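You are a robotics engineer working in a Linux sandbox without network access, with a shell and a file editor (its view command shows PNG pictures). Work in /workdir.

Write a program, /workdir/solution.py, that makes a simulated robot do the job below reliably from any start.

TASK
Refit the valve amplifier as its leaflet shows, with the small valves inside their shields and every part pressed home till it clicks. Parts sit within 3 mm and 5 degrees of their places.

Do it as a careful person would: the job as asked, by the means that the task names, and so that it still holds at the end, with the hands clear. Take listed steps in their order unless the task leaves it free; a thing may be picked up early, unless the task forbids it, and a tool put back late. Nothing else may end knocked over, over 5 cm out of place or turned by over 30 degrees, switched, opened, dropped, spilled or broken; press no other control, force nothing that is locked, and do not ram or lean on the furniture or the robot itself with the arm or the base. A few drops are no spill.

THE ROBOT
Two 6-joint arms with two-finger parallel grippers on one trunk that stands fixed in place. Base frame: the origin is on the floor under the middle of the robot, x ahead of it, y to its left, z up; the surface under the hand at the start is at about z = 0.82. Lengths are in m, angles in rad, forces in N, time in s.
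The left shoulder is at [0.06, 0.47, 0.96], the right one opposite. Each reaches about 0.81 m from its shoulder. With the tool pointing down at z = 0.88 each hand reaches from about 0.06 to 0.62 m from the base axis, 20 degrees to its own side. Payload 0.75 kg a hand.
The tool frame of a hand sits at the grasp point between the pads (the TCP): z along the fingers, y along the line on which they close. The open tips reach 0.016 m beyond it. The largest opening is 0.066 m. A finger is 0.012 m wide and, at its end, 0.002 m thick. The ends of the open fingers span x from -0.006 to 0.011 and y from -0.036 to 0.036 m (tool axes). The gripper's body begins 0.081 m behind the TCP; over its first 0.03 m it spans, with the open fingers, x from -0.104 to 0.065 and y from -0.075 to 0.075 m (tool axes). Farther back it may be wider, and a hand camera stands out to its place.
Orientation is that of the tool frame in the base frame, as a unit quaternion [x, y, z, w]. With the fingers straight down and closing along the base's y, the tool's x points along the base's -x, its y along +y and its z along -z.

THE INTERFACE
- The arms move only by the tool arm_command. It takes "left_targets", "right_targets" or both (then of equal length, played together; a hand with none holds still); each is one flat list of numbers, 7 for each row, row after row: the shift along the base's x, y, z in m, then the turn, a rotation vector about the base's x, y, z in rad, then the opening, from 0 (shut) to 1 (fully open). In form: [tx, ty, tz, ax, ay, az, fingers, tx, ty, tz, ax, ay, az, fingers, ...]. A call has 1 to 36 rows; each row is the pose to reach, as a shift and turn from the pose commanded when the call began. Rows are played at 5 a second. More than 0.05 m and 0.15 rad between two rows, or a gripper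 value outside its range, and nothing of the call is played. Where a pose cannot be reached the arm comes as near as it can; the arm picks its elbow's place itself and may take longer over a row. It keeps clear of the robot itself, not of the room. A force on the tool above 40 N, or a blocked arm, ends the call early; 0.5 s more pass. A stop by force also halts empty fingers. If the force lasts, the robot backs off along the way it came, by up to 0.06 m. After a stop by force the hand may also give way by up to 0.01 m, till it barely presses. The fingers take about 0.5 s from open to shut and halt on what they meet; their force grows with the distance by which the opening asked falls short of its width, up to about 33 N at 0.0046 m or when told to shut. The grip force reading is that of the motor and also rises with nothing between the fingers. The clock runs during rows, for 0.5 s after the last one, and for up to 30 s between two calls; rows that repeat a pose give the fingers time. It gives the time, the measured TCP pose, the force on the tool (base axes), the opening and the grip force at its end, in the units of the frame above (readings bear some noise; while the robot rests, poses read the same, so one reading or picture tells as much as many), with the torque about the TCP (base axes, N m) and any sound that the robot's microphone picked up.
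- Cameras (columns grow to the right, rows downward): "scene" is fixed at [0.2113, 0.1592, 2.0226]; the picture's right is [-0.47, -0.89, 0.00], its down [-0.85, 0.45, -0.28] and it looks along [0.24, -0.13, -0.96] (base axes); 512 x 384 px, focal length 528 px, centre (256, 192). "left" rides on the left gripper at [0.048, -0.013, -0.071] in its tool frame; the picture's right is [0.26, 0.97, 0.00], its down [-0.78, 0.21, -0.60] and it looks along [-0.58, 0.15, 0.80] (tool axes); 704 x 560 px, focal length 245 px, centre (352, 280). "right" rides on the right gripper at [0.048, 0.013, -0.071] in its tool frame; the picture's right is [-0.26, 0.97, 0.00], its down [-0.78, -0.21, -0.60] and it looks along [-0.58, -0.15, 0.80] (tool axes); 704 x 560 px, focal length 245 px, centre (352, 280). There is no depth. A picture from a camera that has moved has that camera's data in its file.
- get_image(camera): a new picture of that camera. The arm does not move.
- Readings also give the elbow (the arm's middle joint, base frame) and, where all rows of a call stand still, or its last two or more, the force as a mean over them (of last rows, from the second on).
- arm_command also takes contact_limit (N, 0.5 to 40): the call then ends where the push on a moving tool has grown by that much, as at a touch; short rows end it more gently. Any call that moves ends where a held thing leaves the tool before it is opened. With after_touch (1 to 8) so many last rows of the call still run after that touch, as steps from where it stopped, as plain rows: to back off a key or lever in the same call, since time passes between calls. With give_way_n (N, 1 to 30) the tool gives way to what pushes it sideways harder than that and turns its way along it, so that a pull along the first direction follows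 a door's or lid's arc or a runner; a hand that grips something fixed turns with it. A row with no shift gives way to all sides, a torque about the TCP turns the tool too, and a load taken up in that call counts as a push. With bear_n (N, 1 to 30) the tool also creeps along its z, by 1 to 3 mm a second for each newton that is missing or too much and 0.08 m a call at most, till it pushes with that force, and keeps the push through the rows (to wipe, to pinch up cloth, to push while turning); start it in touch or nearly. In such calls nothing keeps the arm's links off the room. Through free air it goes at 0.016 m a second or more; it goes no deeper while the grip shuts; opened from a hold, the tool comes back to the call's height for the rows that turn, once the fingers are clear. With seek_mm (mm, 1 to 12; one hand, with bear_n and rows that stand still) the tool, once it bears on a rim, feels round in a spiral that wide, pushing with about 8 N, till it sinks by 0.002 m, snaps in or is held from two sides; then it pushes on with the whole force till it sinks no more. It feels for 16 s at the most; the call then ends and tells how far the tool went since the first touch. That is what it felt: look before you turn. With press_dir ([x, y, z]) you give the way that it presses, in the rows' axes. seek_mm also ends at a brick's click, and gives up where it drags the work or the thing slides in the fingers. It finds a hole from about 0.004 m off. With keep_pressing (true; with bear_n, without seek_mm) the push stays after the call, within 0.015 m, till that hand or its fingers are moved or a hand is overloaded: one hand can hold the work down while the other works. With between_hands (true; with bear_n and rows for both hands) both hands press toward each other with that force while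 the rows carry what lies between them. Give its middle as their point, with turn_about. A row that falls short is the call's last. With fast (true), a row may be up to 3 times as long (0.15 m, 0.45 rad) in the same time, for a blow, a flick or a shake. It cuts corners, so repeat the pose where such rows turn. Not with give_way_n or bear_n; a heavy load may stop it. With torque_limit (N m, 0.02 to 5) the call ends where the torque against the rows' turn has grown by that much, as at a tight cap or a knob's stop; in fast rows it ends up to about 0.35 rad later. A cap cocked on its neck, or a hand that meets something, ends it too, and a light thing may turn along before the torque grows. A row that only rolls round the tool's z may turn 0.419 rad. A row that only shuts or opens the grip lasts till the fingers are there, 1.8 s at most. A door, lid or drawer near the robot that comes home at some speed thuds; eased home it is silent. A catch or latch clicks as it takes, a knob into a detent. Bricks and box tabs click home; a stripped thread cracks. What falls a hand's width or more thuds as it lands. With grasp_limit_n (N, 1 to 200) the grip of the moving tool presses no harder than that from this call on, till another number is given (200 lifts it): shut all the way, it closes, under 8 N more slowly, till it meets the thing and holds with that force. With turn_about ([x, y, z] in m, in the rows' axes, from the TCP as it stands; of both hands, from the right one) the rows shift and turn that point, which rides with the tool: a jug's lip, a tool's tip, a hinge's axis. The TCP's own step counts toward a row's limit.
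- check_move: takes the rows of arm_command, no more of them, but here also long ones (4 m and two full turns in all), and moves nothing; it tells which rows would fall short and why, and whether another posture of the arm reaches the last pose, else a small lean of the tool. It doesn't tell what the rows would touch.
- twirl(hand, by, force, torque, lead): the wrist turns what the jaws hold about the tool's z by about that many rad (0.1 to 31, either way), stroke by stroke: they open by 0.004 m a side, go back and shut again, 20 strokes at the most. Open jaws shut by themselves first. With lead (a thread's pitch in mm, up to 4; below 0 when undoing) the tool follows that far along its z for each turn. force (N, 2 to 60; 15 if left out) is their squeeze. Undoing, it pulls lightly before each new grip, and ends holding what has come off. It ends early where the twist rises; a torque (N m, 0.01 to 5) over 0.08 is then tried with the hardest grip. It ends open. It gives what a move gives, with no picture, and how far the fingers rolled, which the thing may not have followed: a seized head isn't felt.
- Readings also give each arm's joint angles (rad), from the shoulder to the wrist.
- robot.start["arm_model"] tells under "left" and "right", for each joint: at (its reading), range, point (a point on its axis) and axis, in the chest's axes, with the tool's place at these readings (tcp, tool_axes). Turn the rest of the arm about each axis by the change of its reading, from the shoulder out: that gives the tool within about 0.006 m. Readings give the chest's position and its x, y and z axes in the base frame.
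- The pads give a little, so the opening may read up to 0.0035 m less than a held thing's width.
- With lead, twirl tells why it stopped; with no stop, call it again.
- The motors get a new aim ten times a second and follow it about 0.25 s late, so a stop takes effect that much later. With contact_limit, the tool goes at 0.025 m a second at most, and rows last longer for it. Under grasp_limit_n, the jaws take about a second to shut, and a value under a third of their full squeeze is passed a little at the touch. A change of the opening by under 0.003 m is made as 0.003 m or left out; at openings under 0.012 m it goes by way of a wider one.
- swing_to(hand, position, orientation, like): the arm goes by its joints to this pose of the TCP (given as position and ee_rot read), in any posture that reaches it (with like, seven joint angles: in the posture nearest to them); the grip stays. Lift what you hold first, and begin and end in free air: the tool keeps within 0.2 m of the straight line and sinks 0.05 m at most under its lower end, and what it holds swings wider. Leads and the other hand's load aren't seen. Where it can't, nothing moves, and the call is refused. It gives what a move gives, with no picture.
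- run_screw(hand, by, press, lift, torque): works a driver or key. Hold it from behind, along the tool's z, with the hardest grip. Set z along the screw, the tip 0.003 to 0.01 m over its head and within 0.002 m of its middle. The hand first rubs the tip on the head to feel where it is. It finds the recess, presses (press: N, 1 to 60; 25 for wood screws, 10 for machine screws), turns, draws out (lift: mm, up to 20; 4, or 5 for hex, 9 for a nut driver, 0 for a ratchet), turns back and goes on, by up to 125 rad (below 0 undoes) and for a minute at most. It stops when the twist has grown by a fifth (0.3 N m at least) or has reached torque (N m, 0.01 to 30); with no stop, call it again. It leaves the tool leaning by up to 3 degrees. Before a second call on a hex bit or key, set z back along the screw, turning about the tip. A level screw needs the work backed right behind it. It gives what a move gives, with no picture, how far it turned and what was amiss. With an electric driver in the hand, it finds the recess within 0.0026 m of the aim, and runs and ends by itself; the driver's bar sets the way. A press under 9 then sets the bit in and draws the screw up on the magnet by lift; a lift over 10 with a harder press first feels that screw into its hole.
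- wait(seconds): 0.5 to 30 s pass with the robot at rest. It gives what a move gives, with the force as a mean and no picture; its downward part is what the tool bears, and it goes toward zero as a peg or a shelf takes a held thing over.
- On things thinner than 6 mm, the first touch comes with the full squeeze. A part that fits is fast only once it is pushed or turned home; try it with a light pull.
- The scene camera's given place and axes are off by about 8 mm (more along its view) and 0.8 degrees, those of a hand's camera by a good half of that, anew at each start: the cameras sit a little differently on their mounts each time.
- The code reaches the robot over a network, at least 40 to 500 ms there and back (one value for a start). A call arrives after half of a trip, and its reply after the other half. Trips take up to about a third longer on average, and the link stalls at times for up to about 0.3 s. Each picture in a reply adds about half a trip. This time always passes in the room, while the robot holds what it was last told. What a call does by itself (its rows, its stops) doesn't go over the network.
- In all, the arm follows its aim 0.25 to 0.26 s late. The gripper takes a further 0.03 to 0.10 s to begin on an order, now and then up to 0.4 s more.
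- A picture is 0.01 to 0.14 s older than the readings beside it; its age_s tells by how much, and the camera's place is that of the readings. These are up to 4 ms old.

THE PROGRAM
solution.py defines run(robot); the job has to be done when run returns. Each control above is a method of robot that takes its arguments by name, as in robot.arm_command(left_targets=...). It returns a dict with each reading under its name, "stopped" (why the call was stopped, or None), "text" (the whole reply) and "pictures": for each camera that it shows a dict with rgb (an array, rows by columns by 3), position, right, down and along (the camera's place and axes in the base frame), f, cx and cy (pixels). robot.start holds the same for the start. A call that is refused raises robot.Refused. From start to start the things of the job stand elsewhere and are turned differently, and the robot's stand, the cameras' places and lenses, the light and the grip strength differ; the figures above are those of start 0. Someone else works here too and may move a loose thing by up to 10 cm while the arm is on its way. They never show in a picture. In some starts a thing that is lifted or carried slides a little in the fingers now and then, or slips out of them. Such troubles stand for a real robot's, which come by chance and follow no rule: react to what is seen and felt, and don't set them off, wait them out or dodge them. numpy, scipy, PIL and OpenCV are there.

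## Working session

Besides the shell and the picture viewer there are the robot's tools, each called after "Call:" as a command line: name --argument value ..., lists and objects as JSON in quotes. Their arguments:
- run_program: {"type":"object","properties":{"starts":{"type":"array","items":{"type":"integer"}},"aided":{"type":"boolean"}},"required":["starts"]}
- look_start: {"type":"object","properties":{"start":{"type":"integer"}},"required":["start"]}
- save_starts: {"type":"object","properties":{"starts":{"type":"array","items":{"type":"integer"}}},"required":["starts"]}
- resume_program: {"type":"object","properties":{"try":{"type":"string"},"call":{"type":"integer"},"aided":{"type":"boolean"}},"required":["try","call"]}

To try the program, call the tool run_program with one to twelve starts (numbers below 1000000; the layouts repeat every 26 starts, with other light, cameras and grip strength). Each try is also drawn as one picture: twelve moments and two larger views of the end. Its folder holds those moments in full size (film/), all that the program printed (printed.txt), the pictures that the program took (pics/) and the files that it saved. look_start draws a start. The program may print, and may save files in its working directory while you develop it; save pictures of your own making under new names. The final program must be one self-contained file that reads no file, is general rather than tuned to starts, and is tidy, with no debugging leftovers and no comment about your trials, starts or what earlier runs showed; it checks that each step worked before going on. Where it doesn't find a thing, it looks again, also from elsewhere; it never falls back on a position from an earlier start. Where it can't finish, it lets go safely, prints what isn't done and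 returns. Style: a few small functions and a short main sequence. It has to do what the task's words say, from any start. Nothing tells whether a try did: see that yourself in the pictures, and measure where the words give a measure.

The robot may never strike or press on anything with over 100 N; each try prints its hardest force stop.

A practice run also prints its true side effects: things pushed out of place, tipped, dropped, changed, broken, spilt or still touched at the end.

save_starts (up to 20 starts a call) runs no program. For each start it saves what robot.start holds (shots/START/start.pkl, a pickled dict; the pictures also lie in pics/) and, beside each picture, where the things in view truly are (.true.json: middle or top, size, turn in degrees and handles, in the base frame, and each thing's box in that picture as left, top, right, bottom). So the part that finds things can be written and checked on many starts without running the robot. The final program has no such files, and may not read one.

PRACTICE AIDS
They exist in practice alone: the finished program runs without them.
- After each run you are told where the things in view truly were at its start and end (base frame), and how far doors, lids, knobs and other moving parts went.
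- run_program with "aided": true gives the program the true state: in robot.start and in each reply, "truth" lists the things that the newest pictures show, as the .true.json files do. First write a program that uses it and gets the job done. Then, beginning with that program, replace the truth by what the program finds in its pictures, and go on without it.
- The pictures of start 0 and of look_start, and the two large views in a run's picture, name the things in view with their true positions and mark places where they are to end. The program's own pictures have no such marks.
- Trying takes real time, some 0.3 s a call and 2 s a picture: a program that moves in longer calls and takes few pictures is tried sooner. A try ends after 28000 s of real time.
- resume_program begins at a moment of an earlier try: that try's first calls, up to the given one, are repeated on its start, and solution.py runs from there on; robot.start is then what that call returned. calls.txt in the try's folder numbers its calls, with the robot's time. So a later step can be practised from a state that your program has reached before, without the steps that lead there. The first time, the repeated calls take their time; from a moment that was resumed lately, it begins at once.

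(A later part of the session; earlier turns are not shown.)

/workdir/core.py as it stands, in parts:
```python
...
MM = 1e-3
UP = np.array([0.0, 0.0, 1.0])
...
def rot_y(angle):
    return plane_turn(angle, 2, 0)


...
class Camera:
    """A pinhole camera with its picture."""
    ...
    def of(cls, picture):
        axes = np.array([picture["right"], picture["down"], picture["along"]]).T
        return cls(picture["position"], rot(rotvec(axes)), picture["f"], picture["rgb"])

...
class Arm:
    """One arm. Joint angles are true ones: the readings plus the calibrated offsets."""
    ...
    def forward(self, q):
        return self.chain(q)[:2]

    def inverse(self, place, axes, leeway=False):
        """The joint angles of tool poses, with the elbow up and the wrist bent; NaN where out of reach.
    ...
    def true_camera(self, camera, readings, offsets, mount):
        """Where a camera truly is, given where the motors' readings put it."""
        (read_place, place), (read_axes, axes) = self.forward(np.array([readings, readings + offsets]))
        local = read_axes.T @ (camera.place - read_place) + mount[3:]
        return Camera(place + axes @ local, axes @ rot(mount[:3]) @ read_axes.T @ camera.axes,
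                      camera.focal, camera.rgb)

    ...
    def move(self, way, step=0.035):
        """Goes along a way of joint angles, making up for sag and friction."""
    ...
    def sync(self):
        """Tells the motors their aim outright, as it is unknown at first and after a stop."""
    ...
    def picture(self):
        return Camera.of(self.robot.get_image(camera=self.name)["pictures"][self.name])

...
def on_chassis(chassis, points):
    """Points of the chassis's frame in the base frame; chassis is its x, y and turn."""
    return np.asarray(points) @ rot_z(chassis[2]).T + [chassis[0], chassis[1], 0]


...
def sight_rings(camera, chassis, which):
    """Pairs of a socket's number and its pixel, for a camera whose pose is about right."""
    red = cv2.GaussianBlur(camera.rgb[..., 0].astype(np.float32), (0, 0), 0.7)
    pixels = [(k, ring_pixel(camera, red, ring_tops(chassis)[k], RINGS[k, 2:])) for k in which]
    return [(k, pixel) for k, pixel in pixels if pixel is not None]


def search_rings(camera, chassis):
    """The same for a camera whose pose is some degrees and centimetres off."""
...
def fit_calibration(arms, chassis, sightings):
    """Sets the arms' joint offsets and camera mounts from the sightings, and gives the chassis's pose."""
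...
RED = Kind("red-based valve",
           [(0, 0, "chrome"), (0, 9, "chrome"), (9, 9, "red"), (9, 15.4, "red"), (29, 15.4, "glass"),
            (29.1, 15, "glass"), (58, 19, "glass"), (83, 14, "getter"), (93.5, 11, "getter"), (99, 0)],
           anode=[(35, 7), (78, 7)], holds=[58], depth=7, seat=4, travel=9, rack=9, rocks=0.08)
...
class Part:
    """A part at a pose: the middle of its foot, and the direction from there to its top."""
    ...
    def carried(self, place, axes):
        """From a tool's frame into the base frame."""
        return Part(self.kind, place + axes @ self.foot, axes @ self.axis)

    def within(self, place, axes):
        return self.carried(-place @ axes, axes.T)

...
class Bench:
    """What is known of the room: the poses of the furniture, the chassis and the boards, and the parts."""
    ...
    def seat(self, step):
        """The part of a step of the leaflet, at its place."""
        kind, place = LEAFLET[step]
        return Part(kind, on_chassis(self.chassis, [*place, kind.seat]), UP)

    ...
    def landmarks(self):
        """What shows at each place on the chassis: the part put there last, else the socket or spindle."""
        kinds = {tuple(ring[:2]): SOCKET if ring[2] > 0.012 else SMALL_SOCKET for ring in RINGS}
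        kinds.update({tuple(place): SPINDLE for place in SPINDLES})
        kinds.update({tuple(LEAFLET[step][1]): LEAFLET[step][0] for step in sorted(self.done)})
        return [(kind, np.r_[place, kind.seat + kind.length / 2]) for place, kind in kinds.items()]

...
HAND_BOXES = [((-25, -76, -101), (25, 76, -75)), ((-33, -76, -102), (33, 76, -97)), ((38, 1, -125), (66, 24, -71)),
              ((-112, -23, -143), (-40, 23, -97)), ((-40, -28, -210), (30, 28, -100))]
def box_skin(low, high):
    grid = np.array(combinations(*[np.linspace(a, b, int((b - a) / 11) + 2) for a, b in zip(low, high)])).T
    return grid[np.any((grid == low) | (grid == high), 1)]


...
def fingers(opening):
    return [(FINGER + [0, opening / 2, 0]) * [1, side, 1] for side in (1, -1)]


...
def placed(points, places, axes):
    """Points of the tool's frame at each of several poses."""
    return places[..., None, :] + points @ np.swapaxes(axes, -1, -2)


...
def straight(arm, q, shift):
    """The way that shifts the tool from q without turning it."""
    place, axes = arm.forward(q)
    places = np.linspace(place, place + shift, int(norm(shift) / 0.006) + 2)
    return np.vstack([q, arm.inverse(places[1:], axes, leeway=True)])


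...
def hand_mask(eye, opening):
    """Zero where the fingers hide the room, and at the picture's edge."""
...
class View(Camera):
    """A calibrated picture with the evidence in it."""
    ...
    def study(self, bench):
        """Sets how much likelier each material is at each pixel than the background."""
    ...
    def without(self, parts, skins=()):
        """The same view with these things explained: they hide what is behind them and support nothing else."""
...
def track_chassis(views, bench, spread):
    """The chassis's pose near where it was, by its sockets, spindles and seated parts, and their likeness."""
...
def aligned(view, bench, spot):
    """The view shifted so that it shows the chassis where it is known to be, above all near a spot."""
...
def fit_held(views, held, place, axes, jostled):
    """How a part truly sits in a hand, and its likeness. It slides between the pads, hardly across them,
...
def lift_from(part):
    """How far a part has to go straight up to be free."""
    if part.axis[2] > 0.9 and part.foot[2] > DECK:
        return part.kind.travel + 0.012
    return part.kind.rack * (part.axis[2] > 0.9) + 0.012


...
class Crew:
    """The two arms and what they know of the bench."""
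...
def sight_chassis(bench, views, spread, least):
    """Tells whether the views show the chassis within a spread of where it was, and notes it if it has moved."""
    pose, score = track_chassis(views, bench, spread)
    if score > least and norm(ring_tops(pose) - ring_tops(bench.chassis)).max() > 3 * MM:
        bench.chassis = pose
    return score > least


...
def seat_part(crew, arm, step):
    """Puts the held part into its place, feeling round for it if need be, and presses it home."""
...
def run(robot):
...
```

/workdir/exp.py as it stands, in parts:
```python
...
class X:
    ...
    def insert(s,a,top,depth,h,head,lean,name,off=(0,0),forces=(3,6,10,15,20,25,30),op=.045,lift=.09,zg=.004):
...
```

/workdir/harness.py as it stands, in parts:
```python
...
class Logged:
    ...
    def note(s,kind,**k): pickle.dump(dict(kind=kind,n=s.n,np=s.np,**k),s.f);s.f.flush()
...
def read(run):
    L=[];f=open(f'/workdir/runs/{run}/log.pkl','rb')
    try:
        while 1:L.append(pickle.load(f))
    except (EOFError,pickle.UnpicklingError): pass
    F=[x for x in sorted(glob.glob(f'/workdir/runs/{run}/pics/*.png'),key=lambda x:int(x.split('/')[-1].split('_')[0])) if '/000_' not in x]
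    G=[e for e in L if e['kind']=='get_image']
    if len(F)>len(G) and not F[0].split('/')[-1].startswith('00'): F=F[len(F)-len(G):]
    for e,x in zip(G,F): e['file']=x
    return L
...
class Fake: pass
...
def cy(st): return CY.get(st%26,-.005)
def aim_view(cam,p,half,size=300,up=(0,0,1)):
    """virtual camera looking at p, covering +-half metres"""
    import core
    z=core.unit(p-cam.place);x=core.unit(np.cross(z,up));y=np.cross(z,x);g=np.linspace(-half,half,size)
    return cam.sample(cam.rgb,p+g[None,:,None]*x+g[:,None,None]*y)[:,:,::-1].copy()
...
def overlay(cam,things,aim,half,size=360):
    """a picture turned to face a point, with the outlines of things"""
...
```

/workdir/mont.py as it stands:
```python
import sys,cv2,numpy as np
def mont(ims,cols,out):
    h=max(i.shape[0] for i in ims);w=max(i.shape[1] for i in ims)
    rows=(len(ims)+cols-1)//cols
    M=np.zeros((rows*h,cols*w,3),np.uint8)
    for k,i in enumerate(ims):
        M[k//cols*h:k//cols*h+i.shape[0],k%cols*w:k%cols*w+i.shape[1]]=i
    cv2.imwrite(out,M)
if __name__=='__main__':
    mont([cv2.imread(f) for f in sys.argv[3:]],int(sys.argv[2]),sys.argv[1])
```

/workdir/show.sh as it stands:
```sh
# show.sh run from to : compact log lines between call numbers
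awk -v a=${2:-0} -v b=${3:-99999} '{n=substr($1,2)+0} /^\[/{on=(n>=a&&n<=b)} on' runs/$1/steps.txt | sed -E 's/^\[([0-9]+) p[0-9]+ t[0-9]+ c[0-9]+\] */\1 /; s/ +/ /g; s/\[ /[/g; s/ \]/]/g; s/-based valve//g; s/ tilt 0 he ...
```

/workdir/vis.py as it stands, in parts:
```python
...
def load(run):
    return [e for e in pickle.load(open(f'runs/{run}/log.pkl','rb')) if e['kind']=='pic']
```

View /workdir/v/m.jpg

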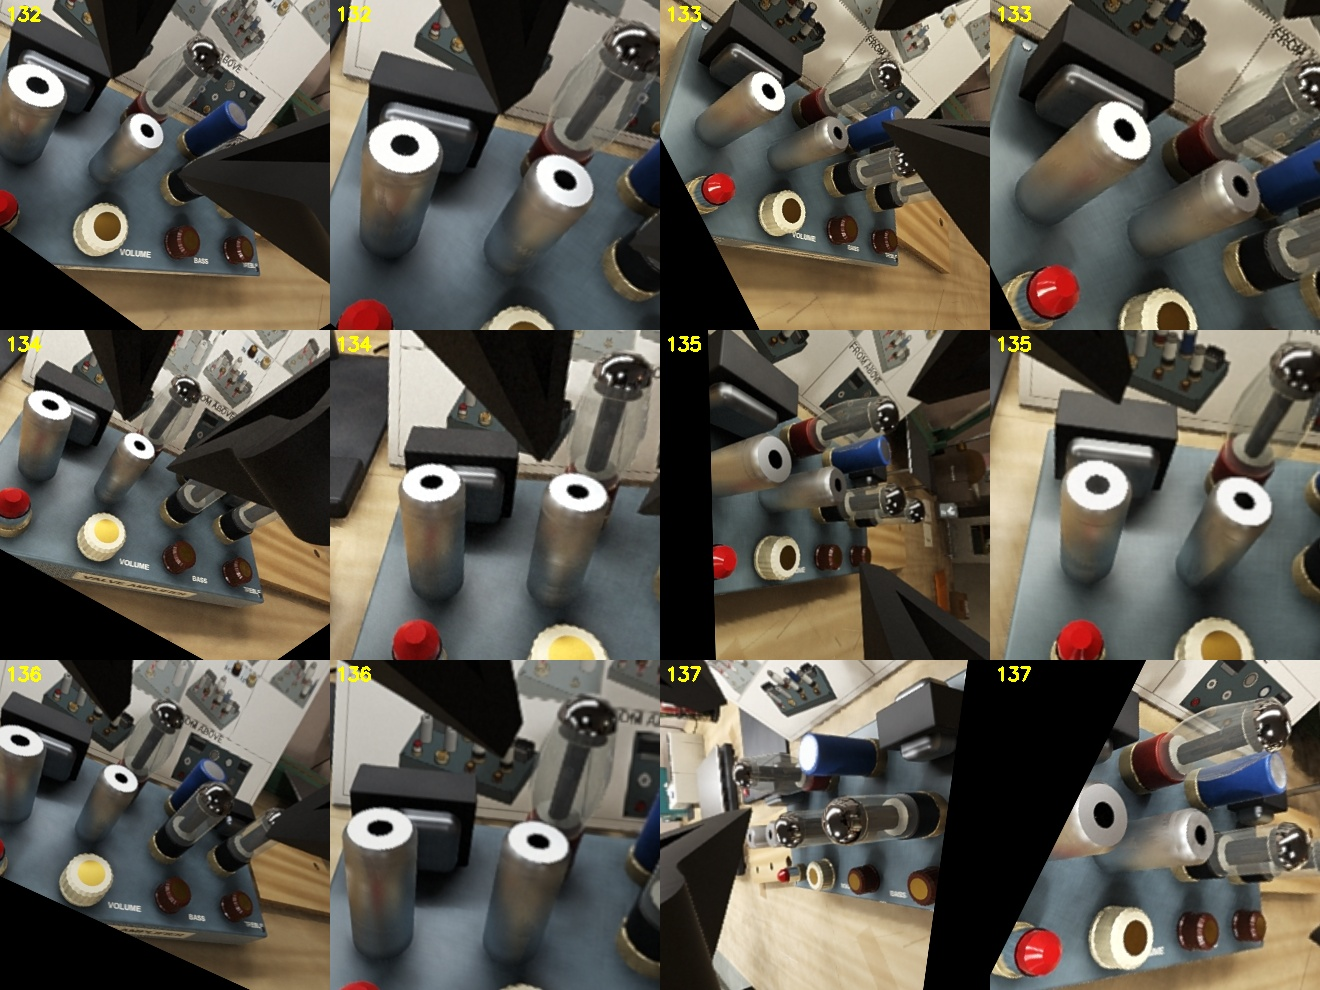

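```bash
cd /workdir && cmp core.py solution.py && python - <<'EOF'
from harness import *
import core
from mont import mont
d='runs/033_start133'
calls=[l.split() for l in open(d+'/calls.txt')]
G=[int(c[0]) for c in calls if c[-1]=='get_image']
F=[x for x in sorted(glob.glob(d+'/pics/*.png'),key=lambda x:int(x.split('/')[-1].split('_')[0])) if '/000_' not in x]
print(len(G),len(F))
ims=[]
sel=[(n,f) for n,f in zip(G,F) if 80<n<252]
print([(n,f.split('/')[-1][:-4]) for n,f in sel])
for n,f in sel[-22:-2]:
    c=core.Camera.of(dict(json.load(open(f[:-3]+'json')),rgb=cv2.imread(f)[:,:,::-1].copy()))
    im=aim_view(c,np.array([.627,-.08,.905]),.075,260);cv2.putText(im,f"{n} {f.split('_')[-1][0]}",(5,20),0,.6,(0,255,255),2);ims.append(im)
mont(ims,5,'v/m.jpg')
EOF
```

```text
195 195
[(81, '101_left'), (83, '103_left'), (87, '108_left'), (95, '117_left'), (97, '120_right'), (104, '128_right'), (106, '130_right'), (108, '133_right'), (110, '135_right'), (112, '137_right'), (115, '141_right'), (122, '149_right'), (124, '151_left'), (139, '168_right'), (141, '170_left'), (157, '188_right'), (159, '190_left'), (171, '203_right'), (173, '205_left'), (186, '219_right'), (188, '221_left'), (206, '241_right'), (208, '243_left'), (223, '259_right'), (225, '261_left'), (238, '275_right'), (240, '277_left')]
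```

View /workdir/v/m.jpg

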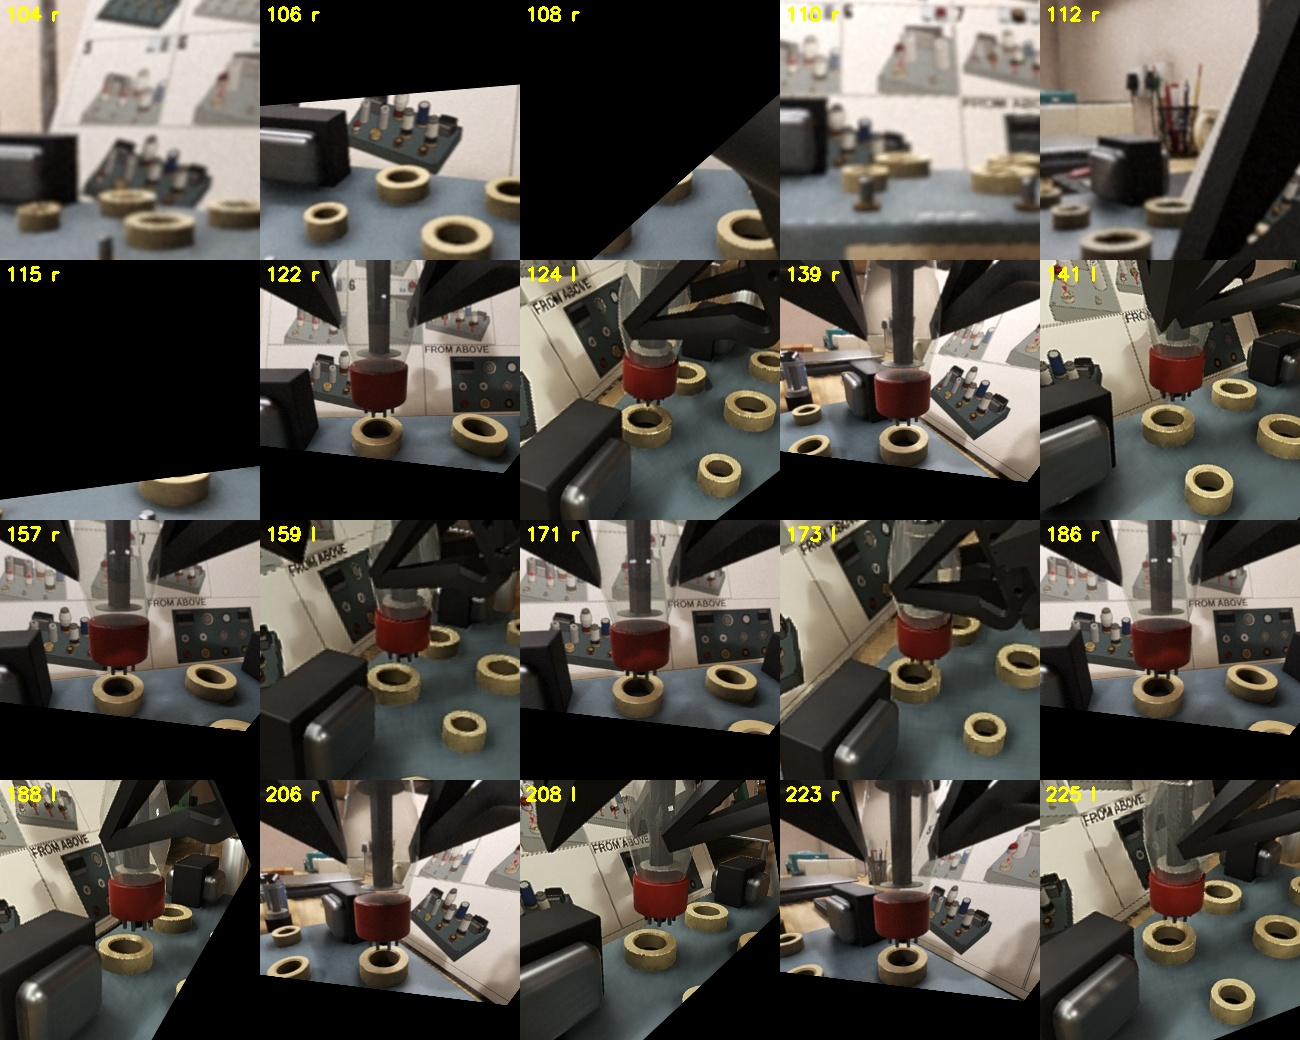

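Call:
save_starts --starts '[133,137]'

```text
shots/133: start.pkl, pics/000_scene.true.json, pics/000_right.true.json, pics/000_left.true.json
shots/137: start.pkl, pics/000_scene.true.json, pics/000_right.true.json, pics/000_left.true.json
```

```bash
cd /workdir && sed -n 60,181p src/f_sight.py; grep -n "^def " src/g_find.py; sed -n '/^def fit_held/,$p' src/g_find.py
```

```text
    def colours(self, bench):
        """Sets how far off the solid things are. Gives each pixel's colour, whether it ought to show wood,
        and whether that lies in the chassis's shade."""
        size = self.rgb.shape[1::-1]
        rays = self.ray(np.stack(np.meshgrid(*[np.arange(1.5, n, 4) for n in size]), -1))
        table = (self.place[2] - TABLE) / np.maximum(-rays[..., 2], 1e-3)
        wood = np.min([table] + [block_depth(self, rays, pose, BOARD_BLOCK) for pose in bench.boards.values()], 0)
        fixed = np.min([block_depth(self, rays, *fixture) for fixture in bench.fixtures()], 0)
        self.depth = np.minimum(wood, fixed).astype(np.float32)
        x, y = (self.place[k] + rays[..., k] * wood - bench.room[k] for k in range(2))
        wooden = cv2.erode(np.uint8((wood < fixed) & (wood < 0.7) & (abs(x + 0.11) < 0.29)), np.ones((2, 2)))
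        wooden, shaded = (cv2.resize(np.uint8(mask), size, interpolation=cv2.INTER_NEAREST) > 0
                          for mask in (wooden, (abs(x) < 0.11) & (abs(y) < 0.18)))
        colours = self.logarithm() @ np.float32([[0.33, 1.07, 1], [0.34, 0.07, -2], [0.33, -0.93, 1]])
        sample = colours[wooden & (self.mask > 0)]
        return colours - (np.median(sample, 0) if len(sample) > 2000 else WOOD_COLOUR), wooden, shaded

    def study(self, bench):
        """Sets how much likelier each material is at each pixel than the background."""
        colours, wooden, shaded = (image[::2, ::2] for image in self.colours(bench))
        background = np.mean([likelihood(colours, wood) for wood in WOOD], 0)
        background += 0.5 * shaded * likelihood(colours, SHADE)
        background += ~wooden * np.mean([likelihood(colours, paint) for paint in PAINTS], 0)
        self.odds = np.zeros((len(MATERIALS),) + wooden.shape, np.int8)
        for code, material in enumerate(MATERIALS.values()):
            odds = material[6] + (1 - material[6]) * (likelihood(colours, material) + 0.3) / (background + 0.3)
            telling = wooden & (self.rgb[::2, ::2, 0] < 250) | (abs(material[2]) > 0.2)
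            self.odds[code] = 127 * np.tanh(np.log(np.where(telling, odds, np.minimum(odds, 1.5))) / 2.5)

    def without(self, parts, skins=()):
        """The same view with these things explained: they hide what is behind them and support nothing else."""
        view = copy.copy(self)
        view.depth, covered = self.depth.copy(), np.zeros(self.odds.shape[1:], np.uint8)
        for skin in [part.skin(4 * MM) for part in parts] + list(skins):
            depths = (skin - self.place) @ self.axes[:, 2]
            if depths.min() > 0.01:
                cv2.fillConvexPoly(covered, cv2.convexHull(np.int32(self.pixel(skin) / 2)), 1)
                for third in np.array_split(np.arange(len(skin)), 3):
                    outline = cv2.convexHull(np.int32(self.pixel(skin[max(third[0] - 12, 0):third[-1] + 12]) / 4))
                    drawn = cv2.fillConvexPoly(view.depth.copy(), outline, depths[third].mean())
                    view.depth = np.minimum(view.depth, drawn)
        view.odds = np.where(covered, np.clip(self.odds, -60, 20), self.odds)
        return view

    def locate(self, points):
        """The points' pixels, their rows and columns, and whether nothing hides them."""
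        v = (points - self.place.astype(np.float32)) @ self.axes.astype(np.float32)
        pixels = v[..., :2] / np.maximum(v[..., 2:], 1e-3) * np.float32(self.focal) + self.middle.astype(np.float32)
        columns, rows = (np.clip(pixels[..., k] + 0.5, 0, self.mask.shape[1 - k] - 1).astype(int) for k in range(2))
        in_front = v[..., 2] < self.depth[rows >> 2, columns >> 2] + 0.003
        return pixels, rows, columns, (self.mask[rows, columns] > 0) & in_front

    def edge_along(self, rows, columns, directions, coarse):
        """Up to 1 where an edge runs in the given direction, down to -1 where one runs across it."""
        (dx, dy), (cosine, sine) = np.moveaxis(directions, -1, 0), np.moveaxis(self.edges[coarse][rows, columns], -1, 0)
        return (cosine * (dy * dy - dx * dx) - sine * (2 * dx * dy)) / (127 * (dx * dx + dy * dy) + 1e-6)


def look(arm):
    return View(arm.look(), hand_mask(arm.eye, arm.width + MM))


@functools.cache
def appearance(kind, count=96):
    """For each angle between its axis and the line of sight: points on its faces with their materials and area,
    and points on its contours with their directions and length. The eye is in the x-z plane."""
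    heights = np.arange(0, kind.length, 0.2 * MM)
    opaque = np.max([np.interp(heights, (a[0], b[0]), (a[1], b[1]), 0, 0)
                     for a, b, material in kind.pieces if material != "glass"], 0)
    around = np.linspace(0, 2 * np.pi, 48, endpoint=False)
    faces, rims, sides = [], [], []
    for a, b, material in kind.pieces:
        count_along, (dh, dr) = int(norm(b - a) / (1.5 * MM)) + 1, unit(b - a)
        piece = norm(b - a) / count_along
        for h, r in a + (b - a) * (np.arange(count_along)[:, None] + 0.5) / count_along:
            faces += [(*(r * out + h * UP), *(dh * out - dr * UP), piece * r * around[1], CODES[material])
                      for out in level(around)]
            sides += [(h, r, dh, dr, piece)] * int(dh > 0.05)
        rims += [(*(a[1] * out + a[0] * UP), *np.cross(UP, out), a[1] * around[1]) for out in level(around)]
    faces, rims, (h, r, dh, dr, piece) = np.array(faces), np.array(rims), np.tile(np.array(sides).T, 2)

    def sampled(rows, weights, eye):
        reaches = MM * np.array([1.5, 3, 5, 8, 12, 17, 24, 33, 45, 60])[:, None]
        ray = rows[:, None, :3] + reaches * unit(eye - rows[:, None, :3])
        hidden = np.any(norm(ray[..., :2]) < np.interp(ray[..., 2], heights, opaque, 0, 0) - 0.3 * MM, 1)
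        total = np.cumsum(weights * ~hidden)
        return rows[np.searchsorted(total, (np.arange(count) + 0.5) / count * total[-1])], total[-1]

    table = []
    for angle in SIGHT_ANGLES:
        eye = 0.16 * np.array([np.sin(angle), 0, np.cos(angle)]) + kind.length / 2 * UP
        cosine = (r + dr * (eye[2] - h) / dh) / eye[0]
        out = level(np.arccos(np.clip(cosine, -1, 1)) * np.repeat([1, -1], len(h) // 2))
        lines = np.vstack([rims, np.c_[r[:, None] * out + h[:, None] * UP, dr[:, None] * out + dh[:, None] * UP,
                                       piece * (abs(cosine) < 1)]])
        face, area = sampled(faces, faces[:, 6] * dot(faces[:, 3:6], unit(eye - faces[:, :3])).clip(0), eye)
        line, length = sampled(lines, lines[:, 6] * norm(np.cross(lines[:, 3:6], unit(eye - lines[:, :3]))), eye)
        ray, shiny = unit(face[:, :3] - eye), np.isin(face[:, 7], [CODES["steel"], CODES["chrome"]])
        reflected = (ray - 2 * dot(ray, face[:, 3:6])[:, None] * face[:, 3:6]) * shiny[:, None]
        points = np.vstack([face[:, :3], line[:, :3], line[:, :3] + MM * line[:, 3:6]])
        table.append((points, reflected, face[:, 7], area, length))
    points, reflected, materials, area, length = map(np.array, zip(*table))
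    return points.astype(np.float32), reflected.astype(np.float32), materials.astype(int), area / MM ** 2, length / MM


def evidence(view, kind, middles, axes, coarse=False):
    """For poses of a part: the support from colours and from edges in one view, and the most that each could be."""
    points, reflected, materials, area, length = appearance(kind)
    sight = view.place - middles
    which = np.rint(np.arccos(dot(unit(sight), axes).clip(-1, 1)) / np.pi * (len(SIGHT_ANGLES) - 1)).astype(int)
    across = unit(np.cross(axes, sight))
    frames = np.stack([np.cross(across, axes), across, axes], 1).astype(np.float32)
    feet = (middles - axes * kind.length / 2).astype(np.float32)
    pixels, rows, columns, seen = view.locate(feet[:, None] + points[which] @ frames)
    face, line, ahead = (slice(k * materials.shape[1], (k + 1) * materials.shape[1]) for k in range(3))
    materials = np.where((reflected[which] @ frames[..., 2:])[..., 0] < 0, CODES["mirror"], materials[which])
    colour = view.odds[materials, rows[:, face] >> 1, columns[:, face] >> 1] * seen[:, face]
    edge = view.edge_along(rows[:, line], columns[:, line], pixels[:, ahead] - pixels[:, line], coarse) * seen[:, line]
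    weight = np.minimum(0.18 / norm(sight), 1.2) ** 2
    return weight * np.array([area[which] * colour.mean(1) / 127, length[which] * edge.mean(1),
                              area[which] * seen[:, face].mean(1), length[which] * seen[:, line].mean(1)])
5:def in_batches(score, poses):
9:def climb(score, starts, spread, rounds, tries=48):
22:def best_apart(poses, scores, count, scale):
31:def top_view(views, bench, corner, size):
42:def find_board(views, bench, holes, middle):
68:def support(views, kind, poses, coarse):
79:def rating(sums, kind, coarse):
87:def likeness(views, kind, poses, coarse=False):
92:def fit(views, kind, poses, spreads):
101:def part_at(kind, pose):
105:def leeway(kind, poses, shift, turn):
111:def refit(views, part, turn):
117:def fits_in(kind, ground, poses):
124:def striking(spots, odds):
131:def resting_poses(views, kind, ground, places, breadth):
155:def settle_pose(views, kind, ground, poses, hints):
169:def search(views, kind, ground, places, hints=()):
185:def find_parts(views, bench, kinds, places, least):
205:def weight_of_evidence(views, part):
217:def right_way_round(views, part):
228:def places_round(middle, radius):
233:def track_chassis(views, bench, spread):
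255:def is_seated(views, bench, step):
267:def aligned(view, bench, spot):
282:def fit_held(views, held, place, axes, jostled):
def fit_held(views, held, place, axes, jostled):
    """How a part truly sits in a hand, and its likeness. It slides between the pads, hardly across them,
    and it turns between them only when jostled."""
    pads = PAD_MIDDLE + held.kind.depth * UP

    def slipped(slips):
        turns, tipped = rot_y(slips[:, 3]), held.axis + slips[:, 4:] * [0, 1, 0]
        return pads + turns @ (held.middle - pads) + slips[:, :3], dot(turns, tipped[:, None])

    def score(slips, coarse=False):
        middles, turned = slipped(slips)
        unlikely = 0.012 * np.log1p(norm(slips[:, [0, 2]] / 0.002) ** 2)
        unlikely += 0.01 * norm(slips[:, [1, 4]] / [0.0015, 0.02]) ** 2
        unlikely += np.minimum((0.008 if jostled else 0.025) * np.log1p((slips[:, 3] / 0.025) ** 2), 0.12)
        return likeness(views, held.kind, np.c_[place + middles @ axes.T, turned @ axes.T], coarse) - unlikely

    along, turn = combinations([-0.008, 0, 0.008], np.arange(-3, 3.1, 0.3) if jostled else [-0.25, 0, 0.25])
    slips, spreads = np.c_[along[:, None] * held.axis, turn, 0 * turn], np.array([0.003, 0.0007, 0.003, 0.08, 0.01])
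    slips = np.vstack([0 * spreads, climb(functools.partial(score, coarse=True), slips, spreads, 4)])
    slips = climb(score, slips[np.argsort(-score(slips))[:10]], 0.45 * spreads, 6)
    best = slips[[np.argmax(score(slips))]]
    return part_at(held.kind, np.hstack(slipped(best * [1, 1, 1, 1, 0]))[0]), score(best)[0]
```

```bash
cd /workdir && sed -n '/^def track_chassis/,/^def fit_held/p' src/g_find.py; cat > un.py <<'EOF'
"""rebuilds the cameras of an unaided run from its pictures"""
from harness import *
import core
from core import *
def load(run):
    d='/workdir/runs/'+run;st=int(run.split('start')[1]);r=Fake();r.start=pickle.load(open(f'/workdir/shots/{st}/start.pkl','rb'))
    arms={n:Arm(r,n) for n in('left','right')};arms['left'].partner,arms['right'].partner=arms['right'],arms['left']
    G=[int(c[0]) for c in map(str.split,open(d+'/calls.txt')) if c[-1]=='get_image']
    F=[x for x in sorted(glob.glob(d+'/pics/*.png'),key=lambda x:int(x.split('/')[-1].split('_')[0])) if '/000_' not in x];P={}
    for n,f in zip(G,F):
        h=f.split('_')[-1][:-4]
        if h=='scene': continue
        c=Camera.of(dict(json.load(open(f[:-3]+'json')),rgb=cv2.imread(f)[:,:,::-1].copy()));a=arms[h];e=a.eye
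        A=c.axes@e.axes.T;P[n]=(a,c,a.inverse(c.place-A@e.place,A,True))
    shots=[P[n] for n in sorted(P) if n<40 and np.isfinite(P[n][2][0])];chassis=np.array([.58,cy(st),0]);A=list(arms.values())
    rings=[search_rings(c,chassis) for _,c,_ in shots]
    for _ in range(3):
        S=[(*s,x) for s,x in zip(shots,rings) if len(x)>=4];chassis,m=fit_calibration(A,chassis,S)
        rings=[sight_rings(a.true_camera(c,q,a.offsets,a.mount),chassis,range(7)) for a,c,q in shots]
    print(len(S),chassis*1000,np.median(abs(m)),[(a.offsets*1000,a.mount*1000) for a in A])
    return arms,chassis,P
def at(P,n,width):
    a,c,q=P[n];a.reply={a.name+'_joint angles':np.insert(q,2,0),a.name+'_position':a.forward(q)[0],a.name+'_grip_width':width}
    return View(a.true_camera(c,q,a.offsets,a.mount),hand_mask(a.eye,width+MM))
EOF
cat > t133.py <<'EOF'
from un import *
from mont import mont
arms,ch,P=load('033_start133');b=Bench(ch);a=arms['right'];ims=[];held=None
for k,n in enumerate([122,139,157,171,186,206,223,238]):
    v=[at(P,n,.036),at(P,n+2,.066)];place,axes=a.pose;t=b.seat(0)
    if held is None: held=Part(RED,t.foot+lift_from(t)*UP,UP).within(place,axes)
    hand=[placed(p,place,axes) for p in fingers(a.width+MM)]+[placed(MM*box_skin(*box)*[1,a.side,1],place,axes) for box in HAND_BOXES]
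    for x in v: x.study(b)
    v[1]=v[1].without([],hand);behind=[x.without([held.carried(place,axes)]) for x in v]
    pose,sc=track_chassis(behind,b,0);sight_chassis(b,behind,0,.07);al=[]
    for x,bare in zip(v,behind): p=aligned(bare,b,t.foot).place;al.append((p-x.place)*1000);x.place=p
    held,s=fit_held(v,held,place,axes,k>0);h=held.carried(place,axes)
    print(n,'ch',(pose-ch)*[1000,1000,57],f'{sc:.2f}','al',*al,'foot',(h.foot-b.seat(0).foot)*1000,'axis',h.axis[:2]*57,f'{s:.2f}','held',held.foot*1000)
    marks=[Part(kd,on_chassis(b.chassis,[*m[:2],kd.seat]),UP) for kd,m in b.landmarks()]
    if k<6: ims+=[overlay(x,[h]+marks,h.foot+h.axis*.015,.05,330) for x in v]
mont(ims,4,'v/m.jpg')
EOF
python t133.py
```

```text
def track_chassis(views, bench, spread):
    """The chassis's pose near where it was, by its sockets, spindles and seated parts, and their likeness."""
    marks = bench.landmarks()

    def sums(poses, coarse):
        middles = placed(np.array([middle for _, middle in marks]), poses * [1, 1, 0], rot_z(poses[:, 2]))
        return sum(support(views, kind, np.c_[middles[:, k], np.tile(UP, (len(poses), 1))], coarse)
                   for k, (kind, _) in enumerate(marks))

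    def score(poses, coarse=False):
        return rating(np.maximum(sums(poses, coarse), in_sight), SOCKET, coarse)

    rough, poses = functools.partial(score, coarse=True), bench.chassis[None]
    in_sight = sums(poses, False) * [[0], [0], [0.8], [0.8]] - [[np.inf], [np.inf], [0], [0]]
    if spread:
        shifts = np.arange(-spread, spread, 0.007)
        around = poses + np.array(combinations(shifts, shifts, np.arange(-0.3, 0.31, 0.075))).T
        poses = np.vstack([poses, best_apart(around, in_batches(rough, around), 10, [0.01, 0.01, 0.1])])
    poses = climb(score, climb(rough, poses, [0.003, 0.003, 0.02], 4), [0.001, 0.001, 0.008], 5)
    return poses[np.argmax(score(poses))], score(poses).max()


def is_seated(views, bench, step):
    """Whether the views show the part of a step at its place rather than what would be there without it."""
    seat, bare = bench.seat(step), copy.copy(bench)
    bare.done = [other for other in bench.done if other != step]
    kind, middle = min(bare.landmarks(), key=lambda mark: norm(mark[1][:2] - LEAFLET[step][1]))
    others = [part for part in bare.all_parts() if norm((part.foot - seat.foot)[:2]) > 0.01]
    views = [view.without(others) for view in views]
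    there, gone = (fit(views, part.kind, part.pose[None], [0.001, 0.001, 0, 0, 0, 0])[1]
                   for part in (seat, part_at(kind, np.r_[on_chassis(bench.chassis, middle), UP])))
    return there > min(gone, 0.15) - 0.03


def aligned(view, bench, spot):
    """The view shifted so that it shows the chassis where it is known to be, above all near a spot."""
    across = frame_along(unit(view.place - spot))[:, :2].T
    marks = [(kind, on_chassis(bench.chassis, middle)) for kind, middle in bench.landmarks()]

    def score(shifts):
        sums = sum(support([view], kind, np.c_[middle + shifts @ across, np.tile(UP, (len(shifts), 1))], False)
                   / (1 + (norm((middle - spot)[:2]) / 0.07) ** 2) for kind, middle in marks)
        return rating(sums, SOCKET, False) - 0.01 * norm(shifts / 0.002) ** 2

    shifted = copy.copy(view)
    shifted.place = view.place - climb(score, np.zeros((1, 2)), 0.0015, 5, 96)[0] @ across
    return shifted


def fit_held(views, held, place, axes, jostled):
16 [ 579.82 -104.11    0.22] 0.1570990387767665 [(array([-2.12,  4.88, -1.37,  3.59, 11.86, 31.83]), array([-1.76, -1.51, -0.94,  8.43,  1.6 ,  2.16])), (array([-11.86,   2.08,  -3.68,  38.83,  10.99, -40.  ]), array([-6.61,  1.55, -0.96,  3.85,  1.54, -1.47]))]
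122 ch [ 1.28 -0.35  0.12] 0.24 al [-0.64  0.06 -0.8 ] [-0.79 -0.27 -0.09] foot [-1.31 -1.25 21.16] axis [0.03 0.01] 0.10 held [51.68  0.51 33.44]
139 ch [ 0.43 -0.36  0.11] 0.25 al [-0.7  -0.18 -0.63] [-0.07  0.11 -0.19] foot [-2.18 -3.43 23.16] axis [ 0.2  -0.67] 0.17 held [52.    0.56 33.12]
157 ch [ 1.31 -0.82  0.44] 0.27 al [-0.61  0.16 -0.77] [-0.22  0.19 -0.43] foot [-4.42 -0.03 23.77] axis [ 0.26 -0.19] 0.13 held [52.23 -0.09 32.26]
171 ch [ 1.18 -0.61  0.48] 0.28 al [-0.54 -0.19 -0.63] [-0.02  0.42 -0.46] foot [-4.85 -0.97 20.61] axis [1.24 0.25] 0.12 held [52.2  -0.37 32.59]
186 ch [ 1.12 -0.47  0.19] 0.20 al [-0.48  0.08 -0.61] [-0.64 -0.65  0.5 ] foot [-3.52 -2.12 19.56] axis [1.32 0.15] 0.14 held [53.07 -0.97 34.94]
206 ch [ 0.76  0.87 -0.13] 0.28 al [-0.77 -0.1  -0.59] [-0.7  -0.72  0.17] foot [-1.46 -2.99 20.  ] axis [0.55 0.31] 0.14 held [52.91 -0.33 34.53]
223 ch [0.98 0.29 0.19] 0.23 al [-0.65 -0.19 -0.72] [-0.66 -0.08 -0.36] foot [-0.69 -0.92 19.7 ] axis [ 0.31 -0.3 ] 0.12 held [53.23 -0.01 34.47]
238 ch [ 1.16 -0.56  0.1 ] 0.26 al [-0.53  0.15 -0.7 ] [-0.87 -0.03 -0.34] foot [ 0.92 -2.7  23.02] axis [-0.66 -0.2 ] 0.14 held [54.12 -0.53 32.06]
```

View /workdir/v/m.jpg

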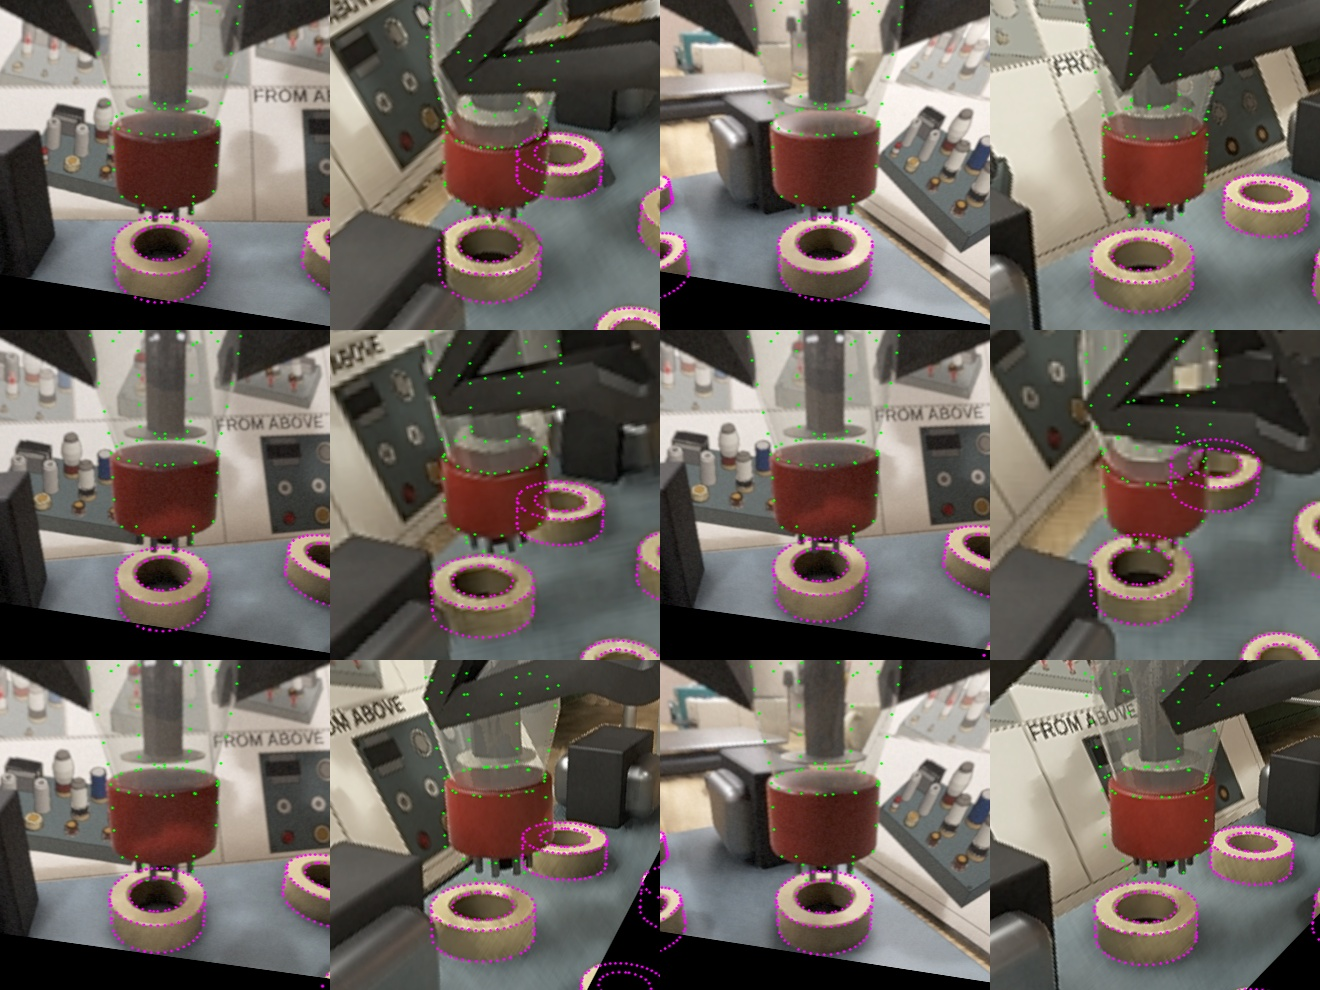

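```bash
cd /workdir && sed -n 116,158p runs/033_start133/calls.txt | awk '{printf "%s:%s%s ",$1,$2,($4=="get_image"?"P":"")}'; cat > solution.py <<'EOF'
import sys; sys.path.insert(0,'/workdir')
import dev, core, un
from core import *
def main(R,S):
    arms,ch,P=un.load('033_start133');c=Crew.__new__(Crew);c.arms=list(arms.values());c.bench=Bench(ch);S.crew=c
    r=R.get_image(camera='right');print([t for t in r['truth'] if t['name'] in('red-based valve','amplifier chassis')])
    for a in c.arms:
        for m in('arm_command','swing_to','get_image','Refused'): setattr(a.robot,m,getattr(R,m))
        a.reply=R.wait(seconds=.5)
    R.note('cal',c=ch,cal={a.name:(a.offsets,a.mount) for a in c.arms})
    a=arms['right'];a.opening=0;p,A=a.pose;a.held=Part(RED,MM*np.array([51.7,.5,33.4]),rot_y(np.radians(-110))@UP)
    h=a.held.carried(p,A);print(a.joints,a.reply['right_force'],a.width,(h.foot-c.bench.seat(0).foot)*1000,h.axis*57,h.middle*1000)
    a.held=Part(RED,a.held.foot,A.T@UP)
    for x in c.arms: x.sync()
    a.move(straight(a,a.joints,.012*UP),.006)
    core.seat_part(c,a,0)
def run(robot): dev.run(robot,main)
EOF
```

```text
116:252.6 117:253.8 118:255.3 119:263.4 120:266.6 121:267.6 122:267.7P 123:272.4 124:272.4P 125:277.1 126:279.2 127:280.2 128:281.2 129:282.2 130:283.4 131:284.4 132:285.4 133:286.4 134:287.4 135:288.7 136:290.3 137:298.4 138:299.3 139:299.4P 140:304.7 141:304.8P 142:309.8 143:311.8 144:312.8 145:313.8 146:314.8 147:315.8 148:317.2 149:318.0 150:319.0 151:319.9 152:321.1 153:322.5 154:324.1 155:332.6 156:333.6 157:333.7P 158:338.4 
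```

Call:
resume_program --try "033_start133" --call 134 --aided true

```text
start 133: the program ran to its end; ended at 344 s after 29 calls; force stops 0; side effects: none; picture: runs/035_start133/film.png
truly, at the start (base frame, m): red-based valve middle [0.559, 0.248, 0.878], turned -89.0 degrees; blue capacitor middle [0.56, 0.176, 0.861], turned -89.0 degrees; black-based valve middle [0.562, 0.104, 0.872], turned -89.0 degrees; black-based valve middle [0.504, 0.103, 0.872], turned -89.0 degrees; small valve middle [0.501, 0.247, 0.858], turned -89.0 degrees; small valve middle [0.502, 0.175, 0.858], turned -89.0 degrees; valve shield middle [0.624, -0.311, 0.87], turned -102.0 degrees; valve shield middle [0.609, -0.382, 0.87], turned -102.0 degrees; red pilot jewel middle [0.52, -0.486, 0.829], turned 28.0 degrees; cream knob middle [0.592, -0.43, 0.847], turned -12.0 degrees; brown knob middle [0.552, -0.369, 0.847], turned -102.0 degrees; brown knob middle [0.552, -0.292, 0.847], turned 69.0 degrees; postal scale tare button middle [0.525, 0.38, 0.849], slid to -0.0 (shut 0.0, open 0.003); knob board middle [0.58, -0.375, 0.829], turned -102.0 degrees; amplifier chassis middle [0.58, -0.105, 0.864], turned -90.0 degrees; postal scale middle [0.65, 0.46, 0.843], turned -90.0 degrees
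truly, at the end (base frame, m): red-based valve middle [0.627, -0.08, 0.914], turned 81.0 degrees; blue capacitor middle [0.56, 0.176, 0.861], turned -89.0 degrees; black-based valve middle [0.562, 0.104, 0.872], turned -89.0 degrees; black-based valve middle [0.504, 0.103, 0.872], turned -89.0 degrees; small valve middle [0.501, 0.247, 0.858], turned -89.0 degrees; small valve middle [0.502, 0.175, 0.858], turned -89.0 degrees; valve shield middle [0.624, -0.311, 0.87], turned -102.0 degrees; valve shield middle [0.609, -0.382, 0.87], turned -102.0 degrees; red pilot jewel middle [0.52, -0.486, 0.829], turned 28.0 degrees; cream knob middle [0.592, -0.43, 0.847], turned -12.0 degrees; brown knob middle [0.552, -0.369, 0.847], turned -102.0 degrees; brown knob middle [0.552, -0.292, 0.847], turned 69.0 degrees; postal scale tare button middle [0.525, 0.38, 0.849], slid to -0.0 (shut 0.0, open 0.003); knob board middle [0.58, -0.375, 0.829], turned -102.0 degrees; postal scale middle [0.65, 0.46, 0.843], turned -90.0 degrees
truly, parts that move: postal scale tare button slides from 0 (shut) to 3 (open) mm: -0 at the start, -0 to -0 on the way, -0 at the end; barcode scanner power switch turns from -10 (shut) to 10 (open) degrees: -10 at the start, -10 to -10 on the way, -10 at the end; impulse sealer timer dial turns from 0 (shut) to 120 (open) degrees: 0 at the start, 0 to 0 on the way, 0 at the end; impulse sealer arm turns from -48 (shut) to 0 (open) degrees: -48 at the start, -48 to -48 on the way, -48 at the end
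16 [ 579.82 -104.11    0.22] 0.1570990387767665 [(array([-2.12,  4.88, -1.37,  3.59, 11.86, 31.83]), array([-1.76, -1.51, -0.94,  8.43,  1.6 ,  2.16])), (array([-11.86,   2.08,  -3.68,  38.83,  10.99, -40.  ]), array([-6.61,  1.55, -0.96,  3.85,  1.54, -1.47]))]
[{'name': 'red-based valve', 'centre': [0.623, -0.079, 0.923], 'size': [0.038, 0.038, 0.099], 'yaw': 22.0, 'tilt': 1, 'foot_top_z': [0.873, 0.972]}, {'name': 'amplifier chassis', 'centre': [0.58, -0.105, 0.864], 'size': [0.28, 0.16, 0.088], 'yaw': -90.0, 'tilt': 0, 'foot_top_z': [0.82, 0.908]}]
[ 0.75  0.76  1.17 -1.14  0.54  1.38] [-4.3, -3.5, 15.6] 0.036 [-2.33  1.16  7.96] [ 9.54  2.01 56.16] [631.06 -75.89 920.73]
calls 29 pics 3 cpu 9 real 86 MB 403
```

```bash
cd /workdir && cp solution.py v/res133.py; cp core.py solution.py; bash show.sh 034_start133
```

```text
awk: fatal: cannot open file `runs/034_start133/steps.txt' for reading: No such file or directory
```

```bash
cd /workdir && ls runs | tail -9; bash show.sh 035_start133; cmp core.py solution.py; for r in runs/02[567]_* runs/030_*; do bash show.sh $(basename $r) | awk '/STEP 1 /{on=1} /STEP 2 /{on=0} on' | grep -E "held \[.*ch|no entry" | sed -E 's/held \[[^]]*\] \[[^]]*\]//' | sed "s/^/$(basename $r | cut -c1-3,10-) /" ; done
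```

```text
031_start130
032_start130
033_start132
033_start133
033_start134
033_start135
033_start136
033_start137
035_start133
12 held [-0.9 0. -0.5] [-0.3 -0.4 0.1] [-0.2 -0.2 -0.8] turn 0.0 s 0.16 tilt 0.2 err [-1.5 1.1 -0.9] tt 1 ch [0.7 0.2 0.1] 0.24 
24 bear 14 sunk [1.8 2.2 3.6 4.9 6.] [-4.5, -3.1, 14.8] settle 6x [-0.7 0.5 1.1] 1.1d
26 bear 31 sunk [6. 6.3 10.6] [-5.1, -1.2, 17.8] heard: snap 
025101 119  [-2. 1.7 -1.3] turn 0.1 s 0.18 tilt 0.3 err [-1.2 0.5 -0.2] tt 1 ch [1.3 -0.3 0.3] 0.29 
025102 96  [-0.9 0.6 -0.5] turn 0.1 s 0.17 tilt 0.3 err [-2.3 1.6 0.1] tt 0 ch [0.7 -0.4 -0.1] 0.36 
025105 169  [-0.1 -0.2 0.2] turn 0.1 s 0.15 tilt 0.2 err [-1.6 0.2 -1.7] tt 0 ch [1. 0.4 -0.] 0.32 
025106 96  [-0.4 0.1 -1.6] turn 0.1 s 0.17 tilt 0.1 err [-1.7 0.6 -0.4] tt 1 ch [0.6 -0.3 -0.1] 0.23 
025107 121  [-1.1 -0.2 -0.7] turn 0.3 s 0.17 tilt 0.1 err [-0.6 0.7 -1.9] tt 1 ch [0.4 0.1 0.] 0.22 
025108 98  [-0.9 -0. -0.1] turn 0.1 s 0.18 tilt 0.4 err [-1.7 1. -0.9] tt 0 ch [0.8 0.5 -0.1] 0.28 
026109 125  [-0.5 0.2 -1.2] turn 0.1 s 0.16 tilt 0.1 err [-0.7 0.2 -1.3] tt 0 ch [1.3 -0.3 0.] 0.20 
026110 99  [-1.1 -0.1 0.3] turn 0.1 s 0.17 tilt 0.3 err [-1.7 0.6 0.] tt 0 ch [0.6 -0.2 0.1] 0.25 
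026111 98  [-1. 0. 0.4] turn 0.1 s 0.17 tilt 0.2 err [-1.6 0.6 -0.9] tt 0 ch [0.9 0.3 0.1] 0.28 
026112 95  [-1.1 0.7 -0.7] turn 0.1 s 0.17 tilt 0.1 err [-2.1 0.7 -0.6] tt 0 ch [0.6 -0.2 -0.1] 0.23 
026113 95  [-0.3 -1. 0.3] turn 0.5 s 0.21 tilt 0.3 err [-1.6 0.4 -0.] tt 1 ch [0. 1.7 0.3] 0.12 
026114 102  [-0.5 0. -0.2] turn 0.0 s 0.20 tilt 0.4 err [-1.5 0.4 -0.3] tt 0 ch [0.5 0.4 -0.] 0.30 
027109 145  [-1. 0.5 -1.2] turn 0.2 s 0.15 tilt 0.5 err [-0.9 0.3 -1.1] tt 0 ch [1. -0.4 0.] 0.27 
027115 122  [0.1 -0.1 0.5] turn 0.1 s 0.15 tilt 0.1 err [-1.2 0.2 -1.2] tt 0 ch [0.5 0. -0.] 0.22 
027116 96  [-0.6 -0.4 0.4] turn 0.6 s 0.21 tilt 0.7 err [-1.2 0.9 -0.6] tt 0 ch [0.7 0. 0.2] 0.24 
027117 130  [-0.2 -0.8 -1.3] turn 0.1 s 0.13 tilt 0.6 err [-0. 0.2 -2.3] tt 1 ch [1.4 -0.2 0.2] 0.24 
027118 129  [0.5 0.3 -1.2] turn 0.1 s 0.14 tilt 0.2 err [0.9 1.7 -2.4] tt 3 ch [1.8 -0.4 0.6] 0.21 
027119 102  [-0.9 0.3 -0.1] turn 0.4 s 0.15 tilt 0.5 err [-2.3 0.8 -0.6] tt 1 ch [0.6 -0.1 0.4] 0.21 
030130 96  [-0.8 0.5 -0.5] turn 0.1 s 0.14 tilt 0.2 err [-1. 1. -1.2] tt 0 ch [0.1 -0.1 -0.] 0.21 
```

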